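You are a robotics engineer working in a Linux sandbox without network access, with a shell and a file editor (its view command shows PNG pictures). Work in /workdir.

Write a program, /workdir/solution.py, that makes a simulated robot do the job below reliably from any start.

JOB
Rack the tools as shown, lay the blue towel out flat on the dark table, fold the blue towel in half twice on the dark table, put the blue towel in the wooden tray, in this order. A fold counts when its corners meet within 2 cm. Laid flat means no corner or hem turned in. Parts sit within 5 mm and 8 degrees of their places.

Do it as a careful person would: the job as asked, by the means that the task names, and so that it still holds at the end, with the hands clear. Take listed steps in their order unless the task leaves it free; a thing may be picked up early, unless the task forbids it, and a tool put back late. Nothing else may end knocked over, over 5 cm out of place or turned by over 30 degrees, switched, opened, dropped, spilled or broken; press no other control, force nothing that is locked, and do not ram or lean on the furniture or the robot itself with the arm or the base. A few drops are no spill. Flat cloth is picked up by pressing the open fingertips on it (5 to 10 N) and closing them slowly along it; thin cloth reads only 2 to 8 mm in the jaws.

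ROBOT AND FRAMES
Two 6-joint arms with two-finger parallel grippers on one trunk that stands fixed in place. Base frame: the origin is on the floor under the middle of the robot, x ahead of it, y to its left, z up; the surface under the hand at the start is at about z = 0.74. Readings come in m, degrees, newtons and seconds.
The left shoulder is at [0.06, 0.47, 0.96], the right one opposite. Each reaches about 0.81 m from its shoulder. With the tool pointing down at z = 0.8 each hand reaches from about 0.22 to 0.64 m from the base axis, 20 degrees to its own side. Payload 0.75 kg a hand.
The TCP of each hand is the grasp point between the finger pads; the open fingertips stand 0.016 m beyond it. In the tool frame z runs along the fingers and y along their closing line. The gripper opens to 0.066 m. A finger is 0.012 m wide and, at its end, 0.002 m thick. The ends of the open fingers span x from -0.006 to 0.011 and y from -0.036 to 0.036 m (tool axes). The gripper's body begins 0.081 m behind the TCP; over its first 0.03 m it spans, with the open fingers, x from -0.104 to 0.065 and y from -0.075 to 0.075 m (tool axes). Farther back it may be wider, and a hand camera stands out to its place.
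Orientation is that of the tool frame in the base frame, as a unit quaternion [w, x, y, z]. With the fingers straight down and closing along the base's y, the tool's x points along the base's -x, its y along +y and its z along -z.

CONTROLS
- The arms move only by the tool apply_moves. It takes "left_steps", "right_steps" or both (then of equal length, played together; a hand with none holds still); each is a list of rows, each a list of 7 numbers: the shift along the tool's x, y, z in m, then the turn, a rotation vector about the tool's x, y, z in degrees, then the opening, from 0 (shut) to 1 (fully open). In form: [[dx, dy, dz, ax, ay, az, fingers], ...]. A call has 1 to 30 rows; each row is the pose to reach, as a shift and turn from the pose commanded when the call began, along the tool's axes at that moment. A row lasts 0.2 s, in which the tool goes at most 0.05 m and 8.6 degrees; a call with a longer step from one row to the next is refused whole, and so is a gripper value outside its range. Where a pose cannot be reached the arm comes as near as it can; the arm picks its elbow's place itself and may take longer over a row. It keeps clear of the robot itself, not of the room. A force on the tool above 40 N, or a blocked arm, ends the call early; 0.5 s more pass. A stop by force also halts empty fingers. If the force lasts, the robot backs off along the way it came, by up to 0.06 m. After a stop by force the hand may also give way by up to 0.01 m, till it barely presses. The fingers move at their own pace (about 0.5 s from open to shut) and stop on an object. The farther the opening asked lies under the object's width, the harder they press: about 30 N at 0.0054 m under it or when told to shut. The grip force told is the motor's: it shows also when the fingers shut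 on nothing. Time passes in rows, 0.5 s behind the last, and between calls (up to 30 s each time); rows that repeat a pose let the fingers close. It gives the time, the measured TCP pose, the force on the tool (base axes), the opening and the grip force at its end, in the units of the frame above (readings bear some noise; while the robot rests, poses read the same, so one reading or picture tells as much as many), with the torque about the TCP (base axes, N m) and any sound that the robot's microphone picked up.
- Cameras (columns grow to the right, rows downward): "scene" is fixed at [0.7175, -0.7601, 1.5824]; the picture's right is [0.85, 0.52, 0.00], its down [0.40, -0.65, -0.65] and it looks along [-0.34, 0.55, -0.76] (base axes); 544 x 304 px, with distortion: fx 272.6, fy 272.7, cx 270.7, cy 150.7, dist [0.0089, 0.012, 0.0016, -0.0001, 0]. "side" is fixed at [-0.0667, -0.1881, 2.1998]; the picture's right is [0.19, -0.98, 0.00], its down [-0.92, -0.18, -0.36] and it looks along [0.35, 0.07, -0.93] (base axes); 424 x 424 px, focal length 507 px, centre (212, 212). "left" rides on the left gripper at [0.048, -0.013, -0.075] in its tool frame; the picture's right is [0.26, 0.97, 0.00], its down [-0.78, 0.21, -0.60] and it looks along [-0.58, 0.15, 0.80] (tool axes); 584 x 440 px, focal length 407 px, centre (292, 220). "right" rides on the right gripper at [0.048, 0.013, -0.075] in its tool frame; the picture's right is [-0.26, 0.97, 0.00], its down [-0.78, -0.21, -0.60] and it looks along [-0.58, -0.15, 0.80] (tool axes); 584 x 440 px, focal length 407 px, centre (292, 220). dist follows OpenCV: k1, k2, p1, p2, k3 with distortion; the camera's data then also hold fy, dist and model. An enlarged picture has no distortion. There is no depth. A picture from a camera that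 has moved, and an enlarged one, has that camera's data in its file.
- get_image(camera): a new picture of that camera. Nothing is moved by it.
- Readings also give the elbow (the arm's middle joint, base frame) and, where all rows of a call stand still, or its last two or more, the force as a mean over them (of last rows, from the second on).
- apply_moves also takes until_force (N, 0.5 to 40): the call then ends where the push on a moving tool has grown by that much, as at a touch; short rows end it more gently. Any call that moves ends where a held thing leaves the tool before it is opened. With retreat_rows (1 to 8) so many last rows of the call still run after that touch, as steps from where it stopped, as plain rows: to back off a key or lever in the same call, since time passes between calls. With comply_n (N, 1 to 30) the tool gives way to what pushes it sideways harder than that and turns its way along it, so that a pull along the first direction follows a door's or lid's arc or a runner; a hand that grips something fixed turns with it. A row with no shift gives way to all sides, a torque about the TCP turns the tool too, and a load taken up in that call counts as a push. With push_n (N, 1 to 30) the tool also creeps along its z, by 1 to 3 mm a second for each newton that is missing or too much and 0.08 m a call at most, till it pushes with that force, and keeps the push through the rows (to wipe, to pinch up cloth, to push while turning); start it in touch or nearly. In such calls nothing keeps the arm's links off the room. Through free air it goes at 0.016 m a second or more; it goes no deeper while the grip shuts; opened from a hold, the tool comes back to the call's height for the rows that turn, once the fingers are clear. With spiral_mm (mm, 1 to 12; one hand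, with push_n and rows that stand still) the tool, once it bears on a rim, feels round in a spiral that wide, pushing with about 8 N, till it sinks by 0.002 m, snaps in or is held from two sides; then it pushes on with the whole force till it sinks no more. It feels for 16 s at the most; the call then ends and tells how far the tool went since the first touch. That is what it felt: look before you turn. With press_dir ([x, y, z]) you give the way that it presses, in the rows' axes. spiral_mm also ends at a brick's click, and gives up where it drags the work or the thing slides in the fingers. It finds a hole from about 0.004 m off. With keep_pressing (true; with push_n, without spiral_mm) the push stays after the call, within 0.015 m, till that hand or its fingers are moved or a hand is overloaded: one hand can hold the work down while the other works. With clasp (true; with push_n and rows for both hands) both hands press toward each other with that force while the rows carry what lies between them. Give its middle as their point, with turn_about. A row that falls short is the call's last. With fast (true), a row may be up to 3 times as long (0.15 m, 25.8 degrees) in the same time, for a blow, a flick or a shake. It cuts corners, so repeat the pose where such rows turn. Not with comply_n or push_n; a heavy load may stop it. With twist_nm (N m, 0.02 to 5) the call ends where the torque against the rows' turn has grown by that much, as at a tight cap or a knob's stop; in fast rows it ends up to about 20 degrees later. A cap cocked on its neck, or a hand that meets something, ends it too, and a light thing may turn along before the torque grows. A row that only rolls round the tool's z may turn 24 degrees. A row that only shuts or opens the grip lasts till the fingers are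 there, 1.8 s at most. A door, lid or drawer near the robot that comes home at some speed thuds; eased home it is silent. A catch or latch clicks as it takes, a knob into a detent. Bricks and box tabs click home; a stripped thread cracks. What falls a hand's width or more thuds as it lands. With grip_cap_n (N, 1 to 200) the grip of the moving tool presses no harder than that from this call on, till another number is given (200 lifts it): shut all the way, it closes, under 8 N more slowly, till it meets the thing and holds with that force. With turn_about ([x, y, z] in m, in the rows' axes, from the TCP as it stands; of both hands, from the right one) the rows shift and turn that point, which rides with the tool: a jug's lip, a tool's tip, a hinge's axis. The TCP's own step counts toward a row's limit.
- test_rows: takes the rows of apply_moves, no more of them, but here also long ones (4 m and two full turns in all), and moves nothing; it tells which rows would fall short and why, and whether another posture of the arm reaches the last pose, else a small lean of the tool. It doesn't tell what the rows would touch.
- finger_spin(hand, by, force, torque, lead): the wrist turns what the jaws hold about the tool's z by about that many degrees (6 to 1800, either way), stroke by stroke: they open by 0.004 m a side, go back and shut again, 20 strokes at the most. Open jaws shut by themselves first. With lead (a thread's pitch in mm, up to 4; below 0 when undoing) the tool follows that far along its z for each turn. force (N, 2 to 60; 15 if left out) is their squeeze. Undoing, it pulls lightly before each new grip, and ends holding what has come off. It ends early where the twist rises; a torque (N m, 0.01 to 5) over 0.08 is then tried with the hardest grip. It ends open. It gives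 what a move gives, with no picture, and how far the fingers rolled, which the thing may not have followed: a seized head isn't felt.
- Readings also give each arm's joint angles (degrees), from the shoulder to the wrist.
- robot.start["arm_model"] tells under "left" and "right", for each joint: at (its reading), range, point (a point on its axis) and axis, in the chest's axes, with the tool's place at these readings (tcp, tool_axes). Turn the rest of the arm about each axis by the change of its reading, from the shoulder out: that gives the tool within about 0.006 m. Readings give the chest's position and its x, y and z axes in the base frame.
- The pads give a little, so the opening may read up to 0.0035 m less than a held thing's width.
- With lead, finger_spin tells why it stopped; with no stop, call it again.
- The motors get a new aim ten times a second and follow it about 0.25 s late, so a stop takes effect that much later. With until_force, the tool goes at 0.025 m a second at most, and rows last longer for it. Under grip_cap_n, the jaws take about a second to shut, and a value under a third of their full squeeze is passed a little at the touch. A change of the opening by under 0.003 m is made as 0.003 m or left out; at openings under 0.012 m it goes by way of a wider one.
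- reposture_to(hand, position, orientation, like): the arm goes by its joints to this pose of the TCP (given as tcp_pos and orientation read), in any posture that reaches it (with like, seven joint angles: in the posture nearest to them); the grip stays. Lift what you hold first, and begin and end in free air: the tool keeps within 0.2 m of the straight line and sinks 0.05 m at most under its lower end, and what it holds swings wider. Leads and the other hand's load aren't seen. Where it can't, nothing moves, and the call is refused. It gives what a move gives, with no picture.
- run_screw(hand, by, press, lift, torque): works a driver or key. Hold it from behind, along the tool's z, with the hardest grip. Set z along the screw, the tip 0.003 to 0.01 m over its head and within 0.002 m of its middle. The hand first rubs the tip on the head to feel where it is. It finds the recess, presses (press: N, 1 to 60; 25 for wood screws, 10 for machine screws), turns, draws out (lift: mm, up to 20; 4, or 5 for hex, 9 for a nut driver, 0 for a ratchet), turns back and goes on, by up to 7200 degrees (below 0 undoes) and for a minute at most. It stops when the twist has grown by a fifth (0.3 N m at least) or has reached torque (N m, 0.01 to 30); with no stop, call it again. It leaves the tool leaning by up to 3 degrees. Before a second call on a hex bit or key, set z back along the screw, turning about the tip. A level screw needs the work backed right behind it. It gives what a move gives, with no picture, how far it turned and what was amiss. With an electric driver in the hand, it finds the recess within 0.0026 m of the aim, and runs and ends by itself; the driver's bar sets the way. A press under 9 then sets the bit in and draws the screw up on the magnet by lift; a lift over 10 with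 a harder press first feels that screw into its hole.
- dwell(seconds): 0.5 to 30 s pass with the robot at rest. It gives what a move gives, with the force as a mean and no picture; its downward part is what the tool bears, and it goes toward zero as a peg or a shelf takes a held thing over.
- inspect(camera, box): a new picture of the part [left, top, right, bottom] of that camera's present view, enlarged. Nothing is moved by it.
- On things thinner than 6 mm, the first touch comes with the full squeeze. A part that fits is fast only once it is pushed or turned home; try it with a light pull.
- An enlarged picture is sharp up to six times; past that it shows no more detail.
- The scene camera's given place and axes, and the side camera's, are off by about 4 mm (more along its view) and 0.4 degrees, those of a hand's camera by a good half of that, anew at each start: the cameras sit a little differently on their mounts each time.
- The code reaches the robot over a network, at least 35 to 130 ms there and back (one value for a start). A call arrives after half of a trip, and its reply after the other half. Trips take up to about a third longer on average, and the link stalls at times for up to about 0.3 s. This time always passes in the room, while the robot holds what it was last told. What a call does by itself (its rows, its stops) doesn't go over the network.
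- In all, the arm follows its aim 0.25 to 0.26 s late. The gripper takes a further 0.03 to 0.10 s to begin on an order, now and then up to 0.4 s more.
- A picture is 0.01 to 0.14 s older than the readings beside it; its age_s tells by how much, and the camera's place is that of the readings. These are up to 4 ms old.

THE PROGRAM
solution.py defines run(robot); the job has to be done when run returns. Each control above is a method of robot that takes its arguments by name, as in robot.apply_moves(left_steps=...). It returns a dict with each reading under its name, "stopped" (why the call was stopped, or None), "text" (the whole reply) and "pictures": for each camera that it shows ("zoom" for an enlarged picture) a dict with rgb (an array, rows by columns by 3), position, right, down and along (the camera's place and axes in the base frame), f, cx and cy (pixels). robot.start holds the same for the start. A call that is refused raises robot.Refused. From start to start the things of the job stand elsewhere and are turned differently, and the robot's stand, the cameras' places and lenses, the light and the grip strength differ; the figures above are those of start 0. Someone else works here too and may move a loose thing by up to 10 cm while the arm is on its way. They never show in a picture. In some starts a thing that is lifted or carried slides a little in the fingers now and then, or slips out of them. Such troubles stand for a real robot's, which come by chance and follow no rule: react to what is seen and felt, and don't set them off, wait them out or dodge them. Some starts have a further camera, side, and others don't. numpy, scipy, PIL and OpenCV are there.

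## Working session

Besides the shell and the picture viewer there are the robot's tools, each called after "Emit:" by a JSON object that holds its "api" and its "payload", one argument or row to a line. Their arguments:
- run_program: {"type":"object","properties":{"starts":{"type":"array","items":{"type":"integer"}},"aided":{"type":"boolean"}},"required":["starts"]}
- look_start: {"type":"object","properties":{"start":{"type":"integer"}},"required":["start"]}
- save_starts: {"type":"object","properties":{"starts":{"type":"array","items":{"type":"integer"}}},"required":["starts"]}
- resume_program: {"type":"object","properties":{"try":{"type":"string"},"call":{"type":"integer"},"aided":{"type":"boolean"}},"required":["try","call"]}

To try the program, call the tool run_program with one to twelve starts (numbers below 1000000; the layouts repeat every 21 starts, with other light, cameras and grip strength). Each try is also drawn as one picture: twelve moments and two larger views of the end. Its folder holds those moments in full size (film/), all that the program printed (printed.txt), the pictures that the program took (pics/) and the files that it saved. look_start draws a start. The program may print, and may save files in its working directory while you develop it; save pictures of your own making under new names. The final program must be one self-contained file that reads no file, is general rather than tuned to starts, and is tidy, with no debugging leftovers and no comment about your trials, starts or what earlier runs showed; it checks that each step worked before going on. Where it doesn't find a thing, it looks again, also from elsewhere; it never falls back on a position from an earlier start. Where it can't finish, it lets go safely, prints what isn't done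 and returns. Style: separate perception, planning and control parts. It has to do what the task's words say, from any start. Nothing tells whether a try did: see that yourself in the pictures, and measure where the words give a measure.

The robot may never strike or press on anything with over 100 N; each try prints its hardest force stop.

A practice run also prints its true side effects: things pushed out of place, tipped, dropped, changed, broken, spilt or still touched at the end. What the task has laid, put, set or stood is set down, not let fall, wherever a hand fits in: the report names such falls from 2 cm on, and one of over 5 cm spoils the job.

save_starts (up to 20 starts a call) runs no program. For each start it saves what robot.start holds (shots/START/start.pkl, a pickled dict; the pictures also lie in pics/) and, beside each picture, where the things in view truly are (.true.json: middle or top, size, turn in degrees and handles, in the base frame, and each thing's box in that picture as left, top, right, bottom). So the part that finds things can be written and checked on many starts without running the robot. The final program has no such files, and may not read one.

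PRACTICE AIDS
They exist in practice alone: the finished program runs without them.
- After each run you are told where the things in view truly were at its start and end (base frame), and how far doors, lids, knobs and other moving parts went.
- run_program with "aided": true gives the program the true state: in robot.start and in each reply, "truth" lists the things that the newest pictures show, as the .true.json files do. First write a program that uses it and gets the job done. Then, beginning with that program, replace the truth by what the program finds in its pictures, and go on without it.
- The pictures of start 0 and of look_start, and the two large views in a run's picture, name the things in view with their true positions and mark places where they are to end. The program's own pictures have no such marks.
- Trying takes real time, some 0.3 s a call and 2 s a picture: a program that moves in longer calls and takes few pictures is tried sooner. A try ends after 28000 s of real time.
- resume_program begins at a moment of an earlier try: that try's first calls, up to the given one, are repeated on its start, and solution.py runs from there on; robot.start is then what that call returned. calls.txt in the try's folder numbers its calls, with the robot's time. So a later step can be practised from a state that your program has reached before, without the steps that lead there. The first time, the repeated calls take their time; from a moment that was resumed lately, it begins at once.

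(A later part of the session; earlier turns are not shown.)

```bash
cd /workdir && cat src/r_towel.py
```

```text
# ======================================================================================
# Control: the towel
# ======================================================================================

class TowelWork:
    """Spreads, folds and puts away the towel."""

    def __init__(self, body, place):
        self.body, self.arms, self.planners, self.room = body, body.arms, body.planners, body.room
        self.place = place
        self.inner = {}
        self.misses = []

    def holds(self, hand):
        return self.arms[hand].grip == 0 and self.arms[hand].width > 0.001

    def park(self, *hands):
        goals = {}
        for hand in hands:
            model, place = self.body.models[hand], np.array([0.36, SIDE[hand] * 0.34, 1.06])
            goals[hand] = model.inverse(Pose(place, attitude(model.heading(place), 10.0)))
        self.body.travel({hand: goal for hand, goal in goals.items() if np.abs(goal - self.arms[hand].command).max() > 1.0})

    def view_from_above(self, hand, place, distance, avoid=()):
        spot = at_height(place, TABLE_Z)
        goal = self.planners[hand].viewpoint(spot, distance, 10.0, avoid=avoid)
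        if goal is None:
            return None
        self.body.travel({hand: goal}, hold=2, grips={hand: MAX_OPENING})
        return self.body.look(hand)

    def map_towel(self, hands=HANDS, least=2):
        """Look at the towel from above till its whole outline is seen."""
        views, target = [], self.place
        for _ in range(5):
            hand = min(hands, key=lambda h: length(target - self.body.models[h].shoulder[:2]) + 0.1 * sum(v.model.hand == h for v in views))
            if OTHER[hand] in hands and length(self.arms[OTHER[hand]].pose.p[:2] - target) < 0.25:
                self.park(OTHER[hand])
            view = self.view_from_above(hand, target, 0.40, [v.pose.p for v in views])
            if view is None:
                break
            views.append(view)
            towel = TowelMap(views)
            if not towel.found:
                continue
            self.place, unseen = towel.centre, towel.unseen_rim()
            if len(unseen) < 10 and len(views) >= least:
                break
            target = towel.centre if len(unseen) < 10 else (towel.centre + unseen[np.argmax(length(unseen - towel.centre))]) / 2
        towel = TowelMap(views)
        note('MAP area %.3f misfit %.4f' % (towel.area / TOWEL_LONG / TOWEL_SHORT, towel.misfit(towel.rectangle().size)), towel.rectangle().size, [round(c.flaw, 1) for c in towel.corners()], corners(self.body.robot))  #DEV
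        return towel

    def work_fingers(self, hands, openings, force, inward, **how):
        """Take the pressing fingers through these openings while the hands go so far toward their inner fingers."""
        first = self.arms[next(iter(hands))].grip
        t = (openings - first) / (openings[-1] - first + 1e-9)
        quiver = np.outer(np.arange(len(t)) % 2, np.eye(6)[5]) * 0.6 * (inward == 0)
        rows = {hand: resampled(self.arms[hand].model.straight(self.arms[hand].command, self.aim_inward(hand, inward)), t) + quiver for hand in hands}
        self.body.play(rows, dict.fromkeys(hands, openings), **self.body.pushing(hands, force), **how)

    def inward(self, hand):
        return self.inner[hand] * unit(self.arms[hand].aim.R[:2, 1])

    def aim_inward(self, hand, distance):
        return Pose(self.arms[hand].aim.p + at_height(distance * self.inward(hand), 0.0), self.arms[hand].aim.R)

    def close_on_cloth(self, targets, force, anchored, opening=PINCH_OPENING):
        """From just above the targets: press the open fingertips on the cloth and close them slowly along it."""
        for height in (0.01, -0.001):
            self.body.settle({hand: raised(t, height) for hand, t in targets.items()}, grips=dict.fromkeys(targets, opening))
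        self.body.press(targets, force, 4)
        for hand in targets: show(self.body, hand, 'pressed %s' % (self.arms[hand].pose.p - targets[hand].p))  #DEV
        self.work_fingers(targets, np.append(np.linspace(opening, 0.0, 9)[1:], [0.0] * 3), force, anchored * opening / 2, grip_cap_n=CLOTH_SQUEEZE)
        for cap in (0.8 * CLOTH_SQUEEZE, CLOTH_SQUEEZE):
            weak = [hand for hand in targets if self.holds(hand) and self.arms[hand].squeeze < 0.5 * CLOTH_SQUEEZE]
            if weak:
                self.body.set_grips(dict.fromkeys(weak, 0.0), grip_cap_n=cap)
        note('pinched', *['%s %.1f/%.0f' % (h, self.arms[h].width * 1e3, self.arms[h].squeeze) for h in targets])  #DEV

    def hover(self, pinches, opening=PINCH_OPENING):
        """Bring the open hands over their pinches; returns the tool poses on the cloth."""
        if pinches is None:
            note('no pinch plan')  #DEV
            raise Slip
        targets = {hand: self.body.models[hand].forward(pinch.posture) for hand, pinch in pinches.items()}
        self.inner.update({hand: pinch.inner for hand, pinch in pinches.items()})
        close = len(targets) == 2 and length(targets["left"].p - targets["right"].p) < 0.2
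        for back, aside, height in [(0.02, 0.08, 0.09)] * bool(close) + [(0.0, 0.0, 0.06)]:
            self.body.travel({hand: self.body.models[hand].inverse(Pose(t.p + [-back, aside * SIDE[hand], height], t.R)) for hand, t in targets.items()},
                             hold=1, grips=dict.fromkeys(pinches, opening), gap=0.02)
        return targets

    def pinch(self, targets, anchored=False):
        """Pinch the cloth below the hands; a hand that gets none of it tries again, with more weight on one finger."""
        self.body.settle({hand: raised(t, 0.028) for hand, t in targets.items()})
        for force, lean in ((8.0, 0.0), (10.0, 1.0), (10.0, -1.0)):
            self.close_on_cloth({hand: Pose(t.p, t.R @ turn(0, lean)) for hand, t in targets.items()}, force, anchored)
            for hand in targets: self.body.look(hand)  #DEV
            targets = {hand: t for hand, t in targets.items() if not self.holds(hand)}
            if not targets:
                return
            self.open_on_cloth(targets, anchored * PINCH_OPENING / 2)
            self.body.lift(targets, 0.04)
        self.misses += [t.p[:2] for t in targets.values()]
        raise Slip

    def plan(self, places, **how):
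        busy = any(self.holds(hand) for hand in HANDS if hand not in places)
        return plan_pinches(self.planners, places, other=None if busy else False, **how)

    def pinch_tip(self, hand, tip, later_turn=0.0):
        self.pinch(self.hover(self.plan({hand: (tip.place + TIP_DEPTH * tip.inward, tip.inward, 0.0, later_turn)})))

    def lower(self, hands, height, shift=np.zeros(2), floor=CLOTH_Z):
        """Bring the fingertips down to this height over the floor."""
        self.body.settle({hand: tool_at(at_height(self.arms[hand].fingertip[:2] + shift, floor + height), self.arms[hand].pose.R) for hand in hands})

    def open_on_cloth(self, hands, outward):
        """Opened while they press and go so far outward, the fingers pull their pleat smooth again."""
        self.work_fingers(hands, np.append(np.linspace(0.012, PINCH_OPENING, 7), PINCH_OPENING), 5.0, -outward, grip_cap_n=NO_CAP)

    def let_go(self, hands):
        """Open the fingers and draw them up."""
        self.body.set_grips(dict.fromkeys(hands, 0.025), grip_cap_n=NO_CAP)
        self.body.lift(hands, 0.09)

    def yaws(self, turned=0.0):
        return {hand: yaw_of(arm.aim.R) + turned for hand, arm in self.arms.items()}

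    def carry(self, middle, z, apart, yaws, speed=0.15, hold=0, upright=False):
        """Bring the hands either side of the middle, so far apart from right to left; their distance changes evenly."""
        goals = plan_holds(self.planners, {hand: at_height(middle + SIDE[hand] * apart / 2, z) for hand in yaws}, yaws, upright)
        paths = {hand: self.body.models[hand].glide(self.arms[hand].command, goal) for hand, goal in goals.items()}
        if len(goals) == 2:
            t = np.linspace(0.0, 1.0, PATH_POINTS)[:, None]
            tools = {hand: self.body.models[hand].forward(paths[hand]) for hand in HANDS}
            left, right = (tools[hand].p + tools[hand].R @ FINGERTIP for hand in HANDS)
            span = unit(left - right) * ((1 - t) * length(left[0] - right[0]) + t * length(apart))
            paths = {hand: self.body.models[hand].glide(paths[hand][0], goals[hand], (left + right + SIDE[hand] * span) / 2 - tools[hand].R @ FINGERTIP)
                     for hand in HANDS}
        self.body.follow(paths, speed, hold)
        if not all(self.holds(hand) for hand in goals):
            note('LOST')  #DEV
            raise Slip

    def holding(self):
        return [hand for hand in HANDS if self.holds(hand)]

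    def grips(self):
        """The middle between the fingertips that hold the cloth, and the way from the right one to the left."""
        tips = np.array([self.arms[hand].fingertip[:2] for hand in self.holding()])
        return tips.mean(0), tips[0] - tips[-1]

    def hoist(self, drop, longest=0.0, turned=None):
        """Lift the cloth till it hangs free, and draw it taut between the hands, to this span at the most."""
        yaws, (middle, apart) = {hand: self.yaws()[hand] for hand in self.holding()}, self.grips()
        for height, speed in ((0.05, 0.1), (drop + 0.09, 0.18)):
            self.carry(middle, CLOTH_Z + height, apart, yaws, speed)
        span, gain = length(apart), np.inf
        while span < longest - 0.008 and gain > 0.016:
            self.carry(middle, CLOTH_Z + drop + 0.09, unit(apart) * min(span + 0.03, longest), yaws, hold=1)
            gain = length(self.grips()[1]) - span
            span += gain
            note('stretch', span, gain, longest)  #DEV
        turned = wrap(90.0 - bearing(apart)) if turned is None else turned
        return Hang({hand: yaw + turned for hand, yaw in yaws.items()}, span, drop)

    def bring(self, hang, middle, height, speed=0.12, **how):
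        """Bring the hands abreast about this place, at this height over the table."""
        self.carry(np.asarray(middle), CLOTH_Z + height, hang.span * LEFTWARD, hang.yaws, speed, **how)

    def sway(self, hang, middle):
        """Swing the cloth to and fro, so that what lies on top of it falls down."""
        self.bring(hang, middle, hang.drop + 0.09, 0.15)
        swing = 0.035 * np.append(np.tile([1.0, 0.0, -1.0, 0.0], 3), [0.0] * 3)
        aims = {hand: self.arms[hand].aim for hand in hang.yaws}
        self.body.play({hand: self.body.models[hand].inverse(Pose(aim.p + np.outer(swing, [1.0, 0.0, 0.0]), aim.R)) for hand, aim in aims.items()})

    def lay_forward(self, hang, end, back=0.0):
        """Let the cloth down before the table, so much farther back, and draw it over the edge till the hands are at the end."""
        start, height = np.array([BEFORE_TABLE - back, end[1]]), min(hang.drop - 0.05, end[0] - BEFORE_TABLE - 0.11)
        self.bring(hang, start + 2.0 * back * AHEAD, hang.drop + 0.08, 0.15, hold=3)
        note('hung', corners(self.body.robot) if self.body.look('scene') else 0)  #DEV
        if back:
            self.bring(hang, start, hang.drop + 0.03, hold=1)
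        self.bring(hang, start, height)
        note('dipped', corners(self.body.robot) if self.body.look('scene') else 0)  #DEV
        self.bring(hang, end - (height + 0.025) * AHEAD, height)
        self.bring(hang, end - 0.02 * AHEAD, 0.025, 0.10, upright=True)
        self.lower(hang.yaws, 0.007, 0.02 * AHEAD)
        note('down', corners(self.body.robot) if self.body.look('scene') else 0, [(self.arms[h].fingertip[:2] * 1e3).round() for h in hang.yaws])  #DEV
        self.let_go(hang.yaws)

    def lay_backward(self, hang, y):
        """Draw the cloth down toward the robot and let go past the table's edge, where the held hem can hang straight."""
        x = BEFORE_TABLE + 0.015
        self.bring(hang, (x + hang.drop + 0.07, y), hang.drop + 0.06, 0.15, hold=3)
        note('hung', corners(self.body.robot) if self.body.look('scene') else 0)  #DEV
        for ahead, height in ((hang.drop + 0.06, hang.drop + 0.01), (hang.drop, hang.drop - 0.02), (0.02, 0.035), (0.0, 0.02)):
            self.bring(hang, (x + ahead, y), height)
        note('edge', corners(self.body.robot) if self.body.look('scene') else 0, [(self.arms[h].fingertip * 1e3).round() for h in hang.yaws])  #DEV
        self.let_go(hang.yaws)

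    def set_down(self, centre):
        """Put on the table whatever the hands still hold, and open them."""
        idle = [hand for hand in HANDS if not self.holds(hand)]
        for hand in idle:
            if self.arms[hand].grip == 0 or self.arms[hand].fingertip[2] < TABLE_Z + 0.03:
                self.let_go([hand])
        for hand in HANDS:
            arm = self.arms[hand]
            if self.holds(hand) and arm.fingertip[2] > TABLE_Z + 0.08:
                self.park(*idle)
                with suppress(Slip):
                    for z in (max(arm.fingertip[2], TABLE_Z + 0.40), TABLE_Z + 0.04):
                        self.carry(centre + [0.03, 0.05 * SIDE[hand]], z, np.zeros(2), {hand: self.yaws()[hand]})
            if arm.grip == 0:
                self.let_go([hand])

    def pick_heap(self, towel):
        """Pinch an outer tip of the heap with the right hand, a true corner if one shows."""
        rim = towel.outline[::6]
        share, inward, _ = towel.around(rim)
        places = rim + TIP_DEPTH * inward
        cost = 12.0 * share + sum(2.0 * (length(places - miss) < 0.04) for miss in self.misses)
        cost -= sum(1.5 * (length(rim - corner.place) < 0.008) for corner in towel.corners() if corner.flaw < 1.0)
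        found = self.plan({"right": (places, inward, cost)})
        if found is None:
            raise Trouble("the towel is out of reach")
        self.park("left")
        self.pinch(self.hover(found))

    def hang_and_draw(self, tip, way):
        """Let the towel hang from the right hand, then draw it over the table's edge so that its lowest tip trails."""
        arm, none = self.arms["right"], np.zeros(2)
        shoulder, here = arm.model.shoulder[:2], arm.fingertip[:2]
        entry = tip - way * (tip[0] - BEFORE_TABLE) / way[0]
        self.carry(shoulder + unit(here - shoulder) * min(length(here - shoulder), 0.58), 1.20, none, {"right": self.yaws()["right"]}, 0.2)
        for place, z in ((entry, 1.19), (entry, 1.04), (tip + 0.06 * way, 1.04), (tip + 0.38 * way, 0.775)):
            self.carry(place, z, none, {"right": bearing(way) + 90.0 * np.sign(self.inner["right"])}, 0.18)
        self.lower(["right"], 0.006, 0.015 * way)

    def trailing_corner(self, target, way):
        """The far end of the towel that the right hand has drawn out, as the left hand's camera shows it."""
        views = []
        for _ in range(3):
            views.append(self.view_from_above("left", target, 0.30, [v.pose.p for v in views]))
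            if views[-1] is None:
                break
            towel = TowelMap(views)
            if not towel.found:
                target = target + 0.08 * way
                continue
            target = towel.outline[np.argmax(length(towel.outline - self.arms["right"].fingertip[:2]))]
            tip = towel.tip_near(target, 0.02)
            if tip is not None:
                return towel.corner(tip)
        raise Slip

    def hold_two_points(self, towel):
        """Draw the towel out by tip after tip till it trails by its diagonal, and take the far end with the left hand."""
        tip, way = plan_lane(self.planners, self.room)
        self.pick_heap(towel)
        for least in (0.36, 0.35, 0.30, 0.28):
            self.hang_and_draw(tip, way)
            corner = self.trailing_corner(tip + 0.03 * way, way)
            reach = length(corner.place - self.arms["right"].fingertip[:2])
            note('tip', corner, reach, corners(self.body.robot))  #DEV
            if reach > least:
                self.pinch_tip("left", corner, wrap(-90.0 - bearing(way)))
                return
            self.let_go(["right"])
            self.park("left")
            self.pinch_tip("right", corner)
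        raise Slip

    def lay_doubled(self, towel, centre):
        """Lay the towel from the ends of a diagonal, so that its other corners lie open."""
        self.hold_two_points(towel)
        hang = self.hoist(0.21, TOWEL_DIAGONAL - 2 * TIP_DEPTH - PINCH_OPENING + 0.015)
        self.sway(hang, centre - 0.06 * AHEAD)
        self.lay_forward(hang, centre + 0.10 * AHEAD, 0.01)

    def lay_by_hem(self, towel, centre):
        """Take the best open long edge by its ends, and lay the towel down from it with the same face up.

        Returns False if no such edge is within reach.
        """
        hems = [hem for hem in towel.hems_from_corners() + towel.hems_on_outline() if hem.length > 0.25]
        note('hems', [(h.length, [(e.place, e.flaw) for e in h.ends]) for h in hems])  #DEV
        for hem in sorted(hems, key=lambda h: sum(0.02 * max(end.flaw, 1.0) + 0.01 * end.place[0] for end in h.ends) - min(h.length, TOWEL_LONG - 0.015)):
            ends = dict(zip(HANDS, sorted(hem.ends, key=lambda end: -end.place[1])))
            apart = ends["left"].place - ends["right"].place
            found = self.plan({hand: (*grip_at(end), 0.0, wrap(90.0 - bearing(apart))) for hand, end in ends.items()}, slack=15.0, anchored=True)
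            if found is None:
                continue
            self.pinch(self.hover(found), anchored=True)
            drop = np.hypot(TOWEL_SHORT - HEM_INSET - PINCH_OPENING / 2, max(TOWEL_LONG - hem.length - 0.03, 0.0))
            hang = self.hoist(drop, length(self.grips()[1]) + max(TOWEL_LONG - length(apart), 0.0))
            if min(hem.ends, key=lambda end: end.flaw).inward @ across(apart) < 0:
                self.lay_backward(hang, centre[1])
            else:
                self.lay_forward(hang, centre + (drop - TOWEL_SHORT / 2) * AHEAD)
            return True
        return False

    def pull_in(self, towel, centre):
        """Press on the far corners of the towel that hangs over the table's edge, and drag it onto the table."""
        far = {hand: towel.outline[np.argmax(towel.outline @ [1.0, SIDE[hand]])] for hand in HANDS}
        aside = np.clip(centre[1] - (far["left"][1] + far["right"][1]) / 2, -0.03, 0.03)
        shifts = {hand: np.array([np.clip(centre[0] + TOWEL_SHORT / 2 - far[hand][0], 0.02, 0.14), aside + 0.004 * SIDE[hand]]) for hand in HANDS}
        found = self.plan({hand: (far[hand] - [0.02, 0.035 * SIDE[hand]], LEFTWARD, 0.0, 0.0, 45.0, False, shifts[hand]) for hand in HANDS})
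        if found is None:
            return False
        targets = self.hover(found, 0.02)
        for height in (0.028, 0.01, -0.001):
            self.body.settle({hand: raised(t, height) for hand, t in targets.items()})
        self.body.press(HANDS, 6.0, 4)
        self.body.shift({hand: Pose(arm.aim.p + at_height(shifts[hand], 0.0), arm.aim.R) for hand, arm in self.arms.items()}, 0.05, 1, push_n=6.0)
        note('pulled', shifts, [(self.arms[h].fingertip - targets[h].p - targets[h].R @ FINGERTIP) for h in HANDS])  #DEV
        self.body.lift(HANDS, 0.09)
        return True

    def spread(self, centre):
        """Work the towel till it lies flat, and return its map."""
        hem_tries, pulls, shortfall = 0, 0, 0.015
        for _ in range(30):
            towel = self.map_towel()
            if towel.is_flat(shortfall):
                return towel
            share = towel.area / (TOWEL_LONG * TOWEL_SHORT)
            shortfall = min(shortfall + 0.005 * (share > 0.96), 0.025)
            with suppress(Slip):
                pulls = pulls + 1 if share > 0.35 and towel.outline[:, 0].min() < TABLE_FRONT + 0.006 and pulls < 2 else 0
                if not (pulls and self.pull_in(towel, centre)):
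                    hem_tries = 1 if share > 0.85 else hem_tries + 1
                    if not (share > 0.3 and hem_tries <= 3 and self.lay_by_hem(towel, centre)):
                        hem_tries = 0
                        self.lay_doubled(towel, centre)
            self.set_down(centre)
            self.place = centre
        raise Trouble("the towel does not come to lie flat")

    def fold_sheet(self, towel, y):
        """Lift the flat towel by the ends of its middle stripe, and lay it with its halves on each other."""
        box = towel.rectangle()
        along, way = box.axes[0] * np.sign(box.axes[0][1]), box.axes[1]
        places = {hand: towel.middle_line(box.centre + SIDE[hand] * (box.size[0] / 2 - 0.025) * along, way) for hand in HANDS}
        targets = self.hover(self.plan({hand: (place, way) for hand, place in places.items()}, slack=0.0))
        bias = towel.middle_from_stripe(way)
        for hand, target in targets.items():
            step = way_to_stripe([self.body.look(hand)], (target.p + target.R @ FINGERTIP)[:2], way)
            note('stripe', hand, step, bias)  #DEV
            if step is not None:
                targets[hand] = Pose(target.p + at_height((step + bias) * way, 0.0), target.R)
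        self.pinch(targets)
        hang = self.hoist((TOWEL_SHORT - PINCH_OPENING) / 2)
        self.lay_forward(hang, np.array([TABLE_FRONT + 0.045 + hang.drop, y]))

    def fold_strip(self, towel, end):
        """Lift the strip by the middle of its fold, so that its halves hang together, and lay it with that point at the end."""
        box = towel.rectangle()
        way, outward = box.axes[0], box.axes[1] * np.sign(box.axes[1][0])
        place = towel.middle_line(box.centre + (box.size[1] / 2 - 0.03) * outward, way)
        place = towel.edge_from(place, outward) - FOLD_INSET * outward
        plans = [(self.plan({hand: (place, way, 0.0, -90.0 * SIDE[hand])}, slack=0.0), hand) for hand in HANDS]
        found, hand = min(plans, key=lambda plan: plan[0][plan[1]].cost if plan[0] else np.inf)
        self.park(OTHER[hand])
        self.pinch(self.hover(found))
        note('gathered', corners(self.body.robot), spread_of(self.body.robot))  #DEV
        self.lay_forward(self.hoist(PACKET_DROP, turned=wrap(-90.0 * SIDE[hand] - self.yaws()[hand])), end, 0.015)

    def take_packet(self, towel):
        """Pinch the closed corner of the folded towel. Returns the ways out through that corner and along its long edge."""
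        box = towel.rectangle()
        axes = box.axes * np.sign(box.axes[:, :1])
        outward, inside = unit(axes.sum(0)), box.centre + (box.size / 2 - 0.025) @ axes
        corner = towel.edge_from(inside, outward)
        self.park("left")
        along = VAR.get('along')
        if along:
            target = self.hover(self.plan({"right": (corner - (along - PINCH_OPENING / 2) * outward, -outward)}, slack=15.0, anchored=True))["right"]
        else:
            target = self.hover(self.plan({"right": (corner - VAR['side'] * outward, across(outward))}, slack=20.0))["right"]
        step = TowelMap([self.body.look("right")], CLOTH_Z + 0.004).edge_from(inside, outward) - corner
        note('corner', corner, step)  #DEV
        self.pinch({"right": Pose(target.p + at_height(step * (length(step) < 0.012), 0.0), target.R)}, anchored=bool(along))
        note('gathered', corners(self.body.robot), spread_of(self.body.robot))  #DEV
        return unit(box.size @ axes), -axes[0]

    def into_tray(self, towel, tray):
        """Take the folded towel by its closed corner and draw it over a corner of the tray's rim."""
        outward, long_edge = self.take_packet(towel)
        way, yaw = plan_way_in(self.planners["right"], tray, outward, long_edge, self.yaws()["right"])
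        note('way', bearing(way), yaw, self.yaws()["right"])  #DEV
        hang, rim = self.hoist(PACKET_DROP, turned=yaw - self.yaws()["right"]), tray.centre - 0.154 * way
        self.bring(hang, rim - 0.06 * way, PACKET_DROP + 0.09, 0.15, hold=3)
        for along, height in ((-0.06, PACKET_DROP + 0.02), (0.02, PACKET_DROP), (0.10, 0.11), (0.19, 0.06), (0.23, 0.035)):
            note('tray', (corners(self.body.robot), spread_of(self.body.robot)) if self.body.look('scene') else 0)  #DEV
            self.bring(hang, rim + along * way, height, upright=height < 0.05)
        self.lower(["right"], 0.008, 0.012 * way, TABLE_Z + 0.008)
        self.let_go(["right"])
```

Emit:
{"api": "run_program", "payload": {
  "starts": [5,14,25,26,35,47,56,68,77,89,98,39],
  "aided": true
}}

```text
start 5: the program ran to its end; ended at 317 s after 188 calls; force stops 0; side effects: none; picture: runs/045_start5/film.png
truly, at the start (base frame, m): tool stand middle [0.597, 0.318, 0.766], turned -91.0 degrees; small shaker middle [0.485, 0.576, 0.789], turned 4.0 degrees; copper jigger middle [0.478, 0.213, 0.776], turned 84.0 degrees; walnut muddler middle [0.361, 0.4, 0.816], turned -65.0 degrees; short bar spoon middle [0.304, 0.413, 0.757], turned -87.0 degrees; strainer top middle [0.469, 0.411, 0.764], turned 60.0 degrees; shaker cap middle [0.407, 0.491, 0.751], turned 174.0 degrees; blue towel middle [0.644, -0.284, 0.76], its own corners [[0.679, -0.314, 0.741], [0.74, -0.245, 0.741], [0.662, -0.233, 0.786], [0.547, -0.405, 0.742]], 23% lying open; dark table top [0.63, 0.0, 0.74], turned -90.0 degrees; wooden tray top [0.386, -0.382, 0.746], turned -87.0 degrees; spoon rest middle [0.304, 0.418, 0.748], turned -87.0 degrees
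truly, at the end (base frame, m): tool stand middle [0.597, 0.318, 0.766], turned -91.0 degrees; small shaker middle [0.485, 0.576, 0.789], turned 4.0 degrees; copper jigger middle [0.478, 0.213, 0.776], turned 84.0 degrees; walnut muddler middle [0.361, 0.4, 0.816], turned -65.0 degrees; short bar spoon middle [0.304, 0.413, 0.757], turned -87.0 degrees; strainer top middle [0.469, 0.411, 0.764], turned 60.0 degrees; shaker cap middle [0.407, 0.491, 0.751], turned 174.0 degrees; blue towel middle [0.391, -0.121, 0.744], its own corners [[0.289, -0.16, 0.747], [0.283, -0.136, 0.749], [0.282, -0.127, 0.742], [0.29, -0.137, 0.741]], 29% lying open; dark table top [0.63, 0.0, 0.74], turned -90.0 degrees; wooden tray top [0.386, -0.382, 0.746], turned -87.0 degrees; wooden tray middle [0.386, -0.382, 0.755], turned -87.0 degrees; spoon rest middle [0.304, 0.418, 0.748], turned -87.0 degrees
variant 0
variant 12
ng))
    ~~~~~~~~~~^^^^^^^^^^^^^^^^^^^^^^^^^^^^^^^^^^^^^^^^^^^^^^^^^^^^^^^^^^^^^^^^^^^^^^^^^^^^^^^^^^^^^^^^^^^^^^^^^^^^^^^^^^^
  File "solution.py", line 2189, in pinch
    raise Slip
<run_path>.Slip

wall 839 cpu 7

start 14: the program ran to its end; ended at 528 s after 300 calls; force stops 0; side effects: none; picture: runs/045_start14/film.png
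truly, at the start (base frame, m): tool stand middle [0.61, 0.401, 0.766], turned 94.0 degrees; small shaker middle [0.394, 0.551, 0.789], turned 128.0 degrees; copper jigger middle [0.36, 0.415, 0.776], turned -30.0 degrees; walnut muddler middle [0.629, 0.554, 0.816], turned -174.0 degrees; short bar spoon middle [0.285, 0.378, 0.757], turned -90.0 degrees; strainer top middle [0.457, 0.412, 0.764], turned -64.0 degrees; shaker cap middle [0.456, 0.268, 0.751], turned 134.0 degrees; blue towel middle [0.626, -0.235, 0.76], its own corners [[0.631, -0.317, 0.744], [0.729, -0.297, 0.741], [0.647, -0.231, 0.798], [0.505, -0.257, 0.741]], 23% lying open; dark table top [0.63, 0.1, 0.74], turned -90.0 degrees; wooden tray top [0.372, -0.237, 0.746], turned -88.0 degrees; wooden tray middle [0.372, -0.237, 0.755], turned -88.0 degrees; spoon rest middle [0.285, 0.382, 0.748], turned -90.0 degrees
truly, at the end (base frame, m): tool stand middle [0.61, 0.401, 0.766], turned 94.0 degrees; small shaker middle [0.394, 0.551, 0.789], turned 128.0 degrees; copper jigger middle [0.36, 0.415, 0.776], turned -30.0 degrees; walnut muddler middle [0.629, 0.554, 0.816], turned -174.0 degrees; short bar spoon middle [0.285, 0.378, 0.757], turned -90.0 degrees; strainer top middle [0.457, 0.412, 0.764], turned -64.0 degrees; shaker cap middle [0.505, 0.523, 0.751], turned 135.0 degrees; blue towel middle [0.372, -0.252, 0.75], its own corners [[0.429, -0.35, 0.747], [0.403, -0.337, 0.747], [0.449, -0.327, 0.75], [0.449, -0.351, 0.747]], 31% lying open; dark table top [0.63, 0.1, 0.74], turned -90.0 degrees; wooden tray top [0.372, -0.237, 0.746], turned -88.0 degrees; wooden tray middle [0.372, -0.237, 0.755], turned -88.0 degrees; spoon rest middle [0.285, 0.382, 0.748], turned -90.0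 degrees
variant 3
variant 15
wall 1394 cpu 11

start 25: the program ran to its end; ended at 433 s after 196 calls; force stops 0; side effects: bar towel is still touched; picture: runs/045_start25/film.png
truly, at the start (base frame, m): tool stand middle [0.583, 0.441, 0.766], turned 70.0 degrees; small shaker middle [0.453, 0.499, 0.789], turned -90.0 degrees; copper jigger middle [0.37, 0.49, 0.776], turned -103.0 degrees; walnut muddler middle [0.312, 0.558, 0.816], turned -27.0 degrees; short bar spoon middle [0.292, 0.31, 0.757], turned -90.0 degrees; strainer top middle [0.447, 0.381, 0.764], turned 92.0 degrees; shaker cap middle [0.551, 0.163, 0.751], turned 43.0 degrees; blue towel middle [0.629, -0.228, 0.762], its own corners [[0.642, -0.298, 0.748], [0.732, -0.254, 0.741], [0.711, -0.175, 0.741], [0.541, -0.28, 0.741]], 20% lying open; dark table top [0.63, 0.05, 0.74], turned -90.0 degrees; wooden tray top [0.367, -0.27, 0.746], turned -90.0 degrees; spoon rest middle [0.292, 0.315, 0.748], turned -90.0 degrees; wooden tray middle [0.367, -0.27, 0.755], turned -90.0 degrees
truly, at the end (base frame, m): tool stand middle [0.583, 0.441, 0.766], turned 70.0 degrees; small shaker middle [0.453, 0.499, 0.789], turned -90.0 degrees; copper jigger middle [0.37, 0.49, 0.776], turned -103.0 degrees; walnut muddler middle [0.312, 0.558, 0.816], turned -27.0 degrees; short bar spoon middle [0.292, 0.31, 0.757], turned -90.0 degrees; strainer top middle [0.447, 0.381, 0.764], turned 92.0 degrees; shaker cap middle [0.553, 0.163, 0.751], turned 42.0 degrees; blue towel middle [0.435, -0.024, 0.781], its own corners [[0.245, 0.015, 0.747], [0.307, -0.059, 0.741], [0.524, -0.094, 0.861], [0.493, -0.071, 0.753]], 32% lying open; dark table top [0.63, 0.05, 0.74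], turned -90.0 degrees; wooden tray top [0.366, -0.27, 0.746], turned -90.0 degrees; wooden tray middle [0.366, -0.27, 0.755], turned -90.0 degrees; spoon rest middle [0.292, 0.315, 0.748], turned -90.0 degrees
variant 1
wall 1301 cpu 5

start 26: the program ran to its end; ended at 431 s after 215 calls; force stops 0; side effects: bar towel is still touched; picture: runs/045_start26/film.png
truly, at the start (base frame, m): tool stand middle [0.597, 0.318, 0.766], turned -91.0 degrees; small shaker middle [0.485, 0.576, 0.789], turned 4.0 degrees; copper jigger middle [0.478, 0.213, 0.776], turned 84.0 degrees; walnut muddler middle [0.361, 0.4, 0.816], turned -65.0 degrees; short bar spoon middle [0.304, 0.413, 0.757], turned -87.0 degrees; strainer top middle [0.469, 0.411, 0.764], turned 60.0 degrees; shaker cap middle [0.407, 0.491, 0.751], turned 174.0 degrees; blue towel middle [0.644, -0.284, 0.76], its own corners [[0.679, -0.314, 0.741], [0.74, -0.245, 0.741], [0.662, -0.233, 0.786], [0.547, -0.405, 0.742]], 23% lying open; dark table top [0.63, 0.0, 0.74], turned -90.0 degrees; wooden tray top [0.386, -0.382, 0.746], turned -87.0 degrees; wooden tray middle [0.386, -0.382, 0.755], turned -87.0 degrees; spoon rest middle [0.304, 0.418, 0.748], turned -87.0 degrees
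truly, at the end (base frame, m): tool stand middle [0.597, 0.318, 0.766], turned -91.0 degrees; small shaker middle [0.485, 0.576, 0.789], turned 4.0 degrees; copper jigger middle [0.478, 0.213, 0.776], turned 84.0 degrees; walnut muddler middle [0.361, 0.4, 0.816], turned -65.0 degrees; short bar spoon middle [0.304, 0.413, 0.757], turned -87.0 degrees; strainer top middle [0.469, 0.411, 0.764], turned 60.0 degrees; blue towel middle [0.407, -0.02, 0.742], its own corners [[0.498, -0.222, 0.741], [0.245, -0.164, 0.745], [0.311, 0.188, 0.744], [0.53, 0.104, 0.741]], 95% lying open; dark table top [0.63, 0.0, 0.74], turned -90.0 degrees; wooden tray top [0.386, -0.382, 0.746], turned -87.0 degrees; wooden tray middle [0.386, -0.382, 0.755], turned -87.0 degrees; spoon rest middle [0.304, 0.418, 0.748], turned -87.0 degrees; leaflet middle [0.831, 0.361, 0.873], turned -87.0 degrees
variant 8
wall 1286 cpu 7

start 35: the program ran to its end; ended at 509 s after 300 calls; force stops 0; side effects: none; picture: runs/045_start35/film.png
truly, at the start (base frame, m): tool stand middle [0.61, 0.401, 0.766], turned 94.0 degrees; small shaker middle [0.394, 0.551, 0.789], turned 128.0 degrees; copper jigger middle [0.361, 0.415, 0.776], turned -30.0 degrees; walnut muddler middle [0.629, 0.554, 0.816], turned -174.0 degrees; short bar spoon middle [0.285, 0.377, 0.757], turned -90.0 degrees; strainer top middle [0.457, 0.412, 0.764], turned -64.0 degrees; shaker cap middle [0.456, 0.268, 0.751], turned 134.0 degrees; blue towel middle [0.626, -0.236, 0.76], its own corners [[0.63, -0.317, 0.744], [0.729, -0.297, 0.741], [0.647, -0.232, 0.798], [0.505, -0.258, 0.741]], 23% lying open; dark table top [0.63, 0.1, 0.74], turned -90.0 degrees; wooden tray top [0.372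, -0.237, 0.746], turned -88.0 degrees; wooden tray middle [0.372, -0.237, 0.755], turned -88.0 degrees; spoon rest middle [0.285, 0.382, 0.748], turned -90.0 degrees
truly, at the end (base frame, m): tool stand middle [0.61, 0.401, 0.766], turned 94.0 degrees; small shaker middle [0.394, 0.551, 0.789], turned 128.0 degrees; copper jigger middle [0.361, 0.415, 0.776], turned -30.0 degrees; walnut muddler middle [0.629, 0.554, 0.816], turned -174.0 degrees; short bar spoon middle [0.285, 0.377, 0.757], turned -90.0 degrees; strainer top middle [0.457, 0.412, 0.764], turned -64.0 degrees; shaker cap middle [0.508, 0.525, 0.751], turned 136.0 degrees; blue towel middle [0.364, -0.249, 0.752], its own corners [[0.379, -0.352, 0.747], [0.407, -0.328, 0.747], [0.467, -0.319, 0.754], [0.43, -0.351, 0.747]], 31% lying open; dark table top [0.63, 0.1, 0.74], turned -90.0 degrees; wooden tray top [0.372, -0.237, 0.746], turned -88.0 degrees; wooden tray middle [0.372, -0.237, 0.755], turned -88.0 degrees; spoon rest middle [0.285, 0.382, 0.748], turned -90.0 degrees
variant 10
variant 14
wall 1319 cpu 12

start 47: the program ran to its end; ended at 158 s after 87 calls; force stops 0; side effects: bar towel on the floor; picture: runs/045_start47/film.png
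truly, at the start (base frame, m): tool stand middle [0.597, 0.318, 0.766], turned -91.0 degrees; small shaker middle [0.485, 0.576, 0.789], turned 4.0 degrees; copper jigger middle [0.478, 0.213, 0.776], turned 84.0 degrees; walnut muddler middle [0.361, 0.4, 0.816], turned -65.0 degrees; short bar spoon middle [0.304, 0.413, 0.757], turned -87.0 degrees; strainer top middle [0.469, 0.411, 0.764], turned 60.0 degrees; shaker cap middle [0.407, 0.491, 0.751], turned 174.0 degrees; blue towel middle [0.644, -0.284, 0.76], its own corners [[0.679, -0.314, 0.741], [0.74, -0.245, 0.741], [0.662, -0.233, 0.786], [0.547, -0.405, 0.742]], 23% lying open; dark table top [0.63, 0.0, 0.74], turned -90.0 degrees; wooden tray top [0.386, -0.382, 0.746], turned -87.0 degrees; wooden tray middle [0.386, -0.382, 0.755], turned -87.0 degrees; spoon rest middle [0.304, 0.418, 0.748], turned -87.0 degrees
truly, at the end (base frame, m): tool stand middle [0.597, 0.318, 0.766], turned -91.0 degrees; small shaker middle [0.485, 0.576, 0.789], turned 4.0 degrees; copper jigger middle [0.478, 0.213, 0.776], turned 84.0 degrees; walnut muddler middle [0.361, 0.4, 0.816], turned -65.0 degrees; short bar spoon middle [0.304, 0.413, 0.757], turned -87.0 degrees; strainer top middle [0.469, 0.411, 0.764], turned 60.0 degrees; shaker cap middle [0.407, 0.491, 0.751], turned 174.0 degrees; blue towel middle [0.269, -0.089, 0.016], its own corners [[0.258, 0.089, 0.001], [0.335, 0.028, 0.003], [0.14, -0.138, 0.047], [0.354, -0.168, 0.007]], 40% lying open; dark table top [0.63, 0.0, 0.74], turned -90.0 degrees; wooden tray top [0.386, -0.382, 0.746], turned -87.0 degrees; wooden tray middle [0.386, -0.382, 0.755], turned -87.0 degrees; spoon rest middle [0.304, 0.418, 0.748], turned -87.0 degrees
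variant 11
ectangle
    centre, size, angle = cv2.minAreaRect(self.outline.astype(np.float32))
                                          ^^^^^^^^^^^^
AttributeError: 'TowelMap' object has no attribute 'outline'

wall 472 cpu 3

start 56: the program ran to its end; ended at 432 s after 227 calls; force stops 0; side effects: none; picture: runs/045_start56/film.png
truly, at the start (base frame, m): tool stand middle [0.61, 0.401, 0.766], turned 94.0 degrees; small shaker middle [0.394, 0.551, 0.789], turned 128.0 degrees; copper jigger middle [0.361, 0.415, 0.776], turned -30.0 degrees; walnut muddler middle [0.629, 0.554, 0.816], turned -174.0 degrees; short bar spoon middle [0.285, 0.377, 0.757], turned -90.0 degrees; strainer top middle [0.457, 0.412, 0.764], turned -64.0 degrees; shaker cap middle [0.456, 0.268, 0.751], turned 134.0 degrees; blue towel middle [0.626, -0.236, 0.76], its own corners [[0.63, -0.317, 0.744], [0.729, -0.297, 0.741], [0.647, -0.232, 0.798], [0.505, -0.258, 0.741]], 23% lying open; dark table top [0.63, 0.1, 0.74], turned -90.0 degrees; wooden tray top [0.372, -0.237, 0.746], turned -88.0 degrees; spoon rest middle [0.285, 0.382, 0.748], turned -90.0 degrees; wooden tray middle [0.372, -0.237, 0.755], turned -88.0 degrees
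truly, at the end (base frame, m): tool stand middle [0.61, 0.401, 0.766], turned 94.0 degrees; small shaker middle [0.394, 0.551, 0.789], turned 128.0 degrees; copper jigger middle [0.361, 0.415, 0.776], turned -30.0 degrees; walnut muddler middle [0.629, 0.554, 0.816], turned -174.0 degrees; short bar spoon middle [0.285, 0.377, 0.757], turned -90.0 degrees; strainer top middle [0.457, 0.412, 0.764], turned -64.0 degrees; shaker cap middle [0.507, 0.524, 0.751], turned 135.0 degrees; blue towel middle [0.429, 0.096, 0.741], its own corners [[0.546, -0.105, 0.741], [0.276, -0.074, 0.741], [0.311, 0.298, 0.741], [0.538, 0.239, 0.742]], 100% lying open; dark table top [0.63, 0.1, 0.74], turned -90.0 degrees; wooden tray middle [0.372, -0.237, 0.755], turned -88.0 degrees; spoon rest middle [0.285, 0.382, 0.748], turned -90.0 degrees
variant 4
wall 1093 cpu 9

start 68: the program ran to its end; ended at 442 s after 252 calls; force stops 0; side effects: none; picture: runs/045_start68/film.png
truly, at the start (base frame, m): tool stand middle [0.597, 0.318, 0.766], turned -91.0 degrees; small shaker middle [0.485, 0.576, 0.789], turned 4.0 degrees; copper jigger middle [0.478, 0.213, 0.776], turned 84.0 degrees; walnut muddler middle [0.361, 0.4, 0.816], turned -65.0 degrees; short bar spoon middle [0.304, 0.413, 0.757], turned -87.0 degrees; strainer top middle [0.469, 0.411, 0.764], turned 60.0 degrees; shaker cap middle [0.407, 0.491, 0.751], turned 174.0 degrees; blue towel middle [0.644, -0.284, 0.76], its own corners [[0.679, -0.314, 0.741], [0.74, -0.245, 0.741], [0.662, -0.233, 0.786], [0.547, -0.405, 0.742]], 23% lying open; dark table top [0.63, 0.0, 0.74], turned -90.0 degrees; wooden tray top [0.386, -0.382, 0.746], turned -87.0 degrees; wooden tray middle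 [0.386, -0.382, 0.755], turned -87.0 degrees
truly, at the end (base frame, m): tool stand middle [0.597, 0.318, 0.766], turned -91.0 degrees; small shaker middle [0.485, 0.576, 0.789], turned 4.0 degrees; copper jigger middle [0.478, 0.213, 0.776], turned 84.0 degrees; walnut muddler middle [0.361, 0.4, 0.816], turned -65.0 degrees; short bar spoon middle [0.304, 0.413, 0.757], turned -87.0 degrees; strainer top middle [0.469, 0.411, 0.764], turned 60.0 degrees; shaker cap middle [0.407, 0.491, 0.751], turned 174.0 degrees; blue towel middle [0.367, -0.369, 0.754], its own corners [[0.306, -0.271, 0.747], [0.3, -0.277, 0.748], [0.303, -0.291, 0.747], [0.334, -0.273, 0.748]], 26% lying open; dark table top [0.63, 0.0, 0.74], turned -90.0 degrees; wooden tray top [0.386, -0.382, 0.746], turned -87.0 degrees; spoon rest middle [0.304, 0.418, 0.748], turned -87.0 degrees; wooden tray middle [0.386, -0.382, 0.755], turned -87.0 degrees
variant 2
variant 13
wall 1222 cpu 8

start 77: the program ran to its end; ended at 196 s after 96 calls; force stops 0; side effects: bar towel on the floor; picture: runs/045_start77/film.png
truly, at the start (base frame, m): tool stand middle [0.61, 0.401, 0.766], turned 94.0 degrees; small shaker middle [0.394, 0.551, 0.789], turned 128.0 degrees; copper jigger middle [0.361, 0.415, 0.776], turned -30.0 degrees; walnut muddler middle [0.629, 0.554, 0.816], turned -174.0 degrees; short bar spoon middle [0.285, 0.377, 0.757], turned -90.0 degrees; strainer top middle [0.457, 0.412, 0.764], turned -64.0 degrees; shaker cap middle [0.456, 0.268, 0.751], turned 134.0 degrees; blue towel middle [0.626, -0.236, 0.76], its own corners [[0.63, -0.317, 0.744], [0.729, -0.297, 0.741], [0.647, -0.232, 0.798], [0.505, -0.258, 0.741]], 23% lying open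; dark table top [0.63, 0.1, 0.74], turned -90.0 degrees; wooden tray top [0.372, -0.237, 0.746], turned -88.0 degrees; wooden tray middle [0.372, -0.237, 0.755], turned -88.0 degrees; spoon rest middle [0.285, 0.382, 0.748], turned -90.0 degrees
truly, at the end (base frame, m): tool stand middle [0.61, 0.401, 0.766], turned 94.0 degrees; small shaker middle [0.394, 0.551, 0.789], turned 128.0 degrees; copper jigger middle [0.361, 0.415, 0.776], turned -30.0 degrees; walnut muddler middle [0.629, 0.554, 0.816], turned -174.0 degrees; short bar spoon middle [0.285, 0.377, 0.757], turned -90.0 degrees; strainer top middle [0.457, 0.412, 0.764], turned -64.0 degrees; shaker cap middle [0.507, 0.523, 0.751], turned 135.0 degrees; blue towel middle [0.234, 0.042, 0.032], its own corners [[0.14, 0.052, 0.101], [0.21, -0.115, 0.001], [0.211, 0.106, 0.052], [0.175, 0.208, 0.021]], 35% lying open; dark table top [0.63, 0.1, 0.74], turned -90.0 degrees; wooden tray top [0.372, -0.237, 0.746], turned -88.0 degrees; wooden tray middle [0.372, -0.237, 0.755], turned -88.0 degrees; spoon rest middle [0.285, 0.382, 0.748], turned -90.0 degrees
variant 9
ectangle
    centre, size, angle = cv2.minAreaRect(self.outline.astype(np.float32))
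                                          ^^^^^^^^^^^^
AttributeError: 'TowelMap' object has no attribute 'outline'

wall 530 cpu 4

start 89: the program ran to its end; ended at 216 s after 120 calls; force stops 0; side effects: bar towel on the floor; picture: runs/045_start89/film.png
truly, at the start (base frame, m): tool stand middle [0.597, 0.318, 0.766], turned -91.0 degrees; small shaker middle [0.485, 0.576, 0.789], turned 4.0 degrees; copper jigger middle [0.478, 0.213, 0.776], turned 84.0 degrees; walnut muddler middle [0.361, 0.4, 0.816], turned -65.0 degrees; short bar spoon middle [0.304, 0.413, 0.757], turned -87.0 degrees; strainer top middle [0.469, 0.411, 0.764], turned 60.0 degrees; shaker cap middle [0.407, 0.491, 0.751], turned 174.0 degrees; blue towel middle [0.644, -0.284, 0.76], its own corners [[0.679, -0.314, 0.741], [0.74, -0.245, 0.741], [0.662, -0.233, 0.786], [0.547, -0.405, 0.742]], 23% lying open; dark table top [0.63, 0.0, 0.74], turned -90.0 degrees; wooden tray top [0.386, -0.382, 0.746], turned -87.0 degrees; spoon rest middle [0.304, 0.418, 0.748], turned -87.0 degrees; wooden tray middle [0.386, -0.382, 0.755], turned -87.0 degrees
truly, at the end (base frame, m): tool stand middle [0.597, 0.318, 0.766], turned -91.0 degrees; small shaker middle [0.485, 0.576, 0.789], turned 4.0 degrees; copper jigger middle [0.478, 0.213, 0.776], turned 84.0 degrees; walnut muddler middle [0.361, 0.4, 0.816], turned -65.0 degrees; short bar spoon middle [0.304, 0.413, 0.757], turned -87.0 degrees; strainer top middle [0.469, 0.411, 0.764], turned 60.0 degrees; shaker cap middle [0.407, 0.491, 0.751], turned 174.0 degrees; blue towel middle [0.247, -0.078, 0.02], its own corners [[0.243, 0.136, 0.012], [0.253, -0.041, 0.044], [0.298, -0.282,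 0.001], [0.097, -0.143, 0.047]], 47% lying open; dark table top [0.63, 0.0, 0.74], turned -90.0 degrees; wooden tray top [0.386, -0.382, 0.746], turned -87.0 degrees; wooden tray middle [0.386, -0.382, 0.755], turned -87.0 degrees; spoon rest middle [0.304, 0.418, 0.748], turned -87.0 degrees
variant 6
ectangle
    centre, size, angle = cv2.minAreaRect(self.outline.astype(np.float32))
                                          ^^^^^^^^^^^^
AttributeError: 'TowelMap' object has no attribute 'outline'

wall 607 cpu 5

start 98: the program ran to its end; ended at 246 s after 122 calls; force stops 0; side effects: bar towel on the floor; picture: runs/045_start98/film.png
truly, at the start (base frame, m): tool stand middle [0.61, 0.401, 0.766], turned 94.0 degrees; small shaker middle [0.394, 0.551, 0.789], turned 128.0 degrees; copper jigger middle [0.361, 0.415, 0.776], turned -30.0 degrees; walnut muddler middle [0.629, 0.554, 0.816], turned -174.0 degrees; short bar spoon middle [0.285, 0.377, 0.757], turned -90.0 degrees; strainer top middle [0.457, 0.412, 0.764], turned -64.0 degrees; shaker cap middle [0.456, 0.268, 0.751], turned 134.0 degrees; blue towel middle [0.626, -0.236, 0.76], its own corners [[0.63, -0.317, 0.744], [0.729, -0.297, 0.741], [0.647, -0.232, 0.798], [0.505, -0.258, 0.741]], 23% lying open; dark table top [0.63, 0.1, 0.74], turned -90.0 degrees; wooden tray top [0.372, -0.237, 0.746], turned -88.0 degrees; wooden tray middle [0.372, -0.237, 0.755], turned -88.0 degrees; spoon rest middle [0.285, 0.382, 0.748], turned -90.0 degrees
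truly, at the end (base frame, m): tool stand middle [0.61, 0.401, 0.766], turned 94.0 degrees; small shaker middle [0.394, 0.551, 0.789], turned 128.0 degrees; copper jigger middle [0.361, 0.415, 0.776], turned -30.0 degrees; walnut muddler middle [0.629, 0.554, 0.816], turned -174.0 degrees; short bar spoon middle [0.285, 0.377, 0.757], turned -90.0 degrees; strainer top middle [0.457, 0.412, 0.764], turned -64.0 degrees; shaker cap middle [0.501, 0.522, 0.751], turned 135.0 degrees; blue towel middle [0.252, 0.115, 0.013], its own corners [[0.23, -0.085, 0.014], [0.311, 0.043, 0.006], [0.245, 0.329, 0.013], [0.148, 0.216, 0.01]], 35% lying open; dark table top [0.63, 0.1, 0.74], turned -90.0 degrees; wooden tray top [0.372, -0.237, 0.746], turned -88.0 degrees; wooden tray middle [0.372, -0.237, 0.755], turned -88.0 degrees; spoon rest middle [0.285, 0.382, 0.748], turned -90.0 degrees
variant 5
ectangle
    centre, size, angle = cv2.minAreaRect(self.outline.astype(np.float32))
                                          ^^^^^^^^^^^^
AttributeError: 'TowelMap' object has no attribute 'outline'

wall 719 cpu 4

start 39: the program ran to its end; ended at 432 s after 223 calls; force stops 0; side effects: none; picture: runs/045_start39/film.png
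truly, at the start (base frame, m): tool stand middle [0.559, 0.438, 0.766], turned -72.0 degrees; small shaker middle [0.523, 0.185, 0.789], turned -18.0 degrees; copper jigger middle [0.375, 0.421, 0.776], turned 101.0 degrees; walnut muddler middle [0.41, 0.535, 0.816], turned 24.0 degrees; short bar spoon middle [0.318, 0.263, 0.757], turned -82.0 degrees; strainer top middle [0.417, 0.233, 0.764], turned 6.0 degrees; shaker cap middle [0.339, 0.529, 0.751], turned -34.0 degrees; blue towel middle [0.632, -0.368, 0.76], its own corners [[0.662, -0.415, 0.741], [0.733, -0.332, 0.741], [0.726, -0.373, 0.766], [0.528, -0.458, 0.741]], 25% lying open; dark table top [0.63, 0.0, 0.74], turned -90.0 degrees; wooden tray top [0.39, -0.36, 0.746], turned -90.0 degrees; spoon rest middle [0.317, 0.268, 0.748], turned -82.0 degrees; leaflet middle [0.796, 0.251, 0.873], turned -103.0 degrees
truly, at the end (base frame, m): tool stand middle [0.559, 0.438, 0.766], turned -72.0 degrees; small shaker middle [0.532, 0.188, 0.789], turned 7.0 degrees; copper jigger middle [0.375, 0.421, 0.776], turned 101.0 degrees; walnut muddler middle [0.41, 0.535, 0.816], turned 24.0 degrees; short bar spoon middle [0.318, 0.263, 0.757], turned -82.0 degrees; strainer top middle [0.417, 0.233, 0.764], turned 6.0 degrees; shaker cap middle [0.339, 0.529, 0.751], turned -34.0 degrees; blue towel middle [0.32, -0.057, 0.73], its own corners [[0.25, -0.24, 0.676], [0.404, -0.186, 0.753], [0.431, 0.136, 0.748], [0.246, 0.113, 0.658]], 75% lying open; dark table top [0.63, 0.0, 0.74], turned -90.0 degrees; wooden tray top [0.39, -0.36, 0.746], turned -90.0 degrees; spoon rest middle [0.317, 0.268, 0.748], turned -82.0 degrees; wooden tray middle [0.39, -0.36, 0.755], turned -90.0 degrees
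variant 7
wall 1177 cpu 7
```

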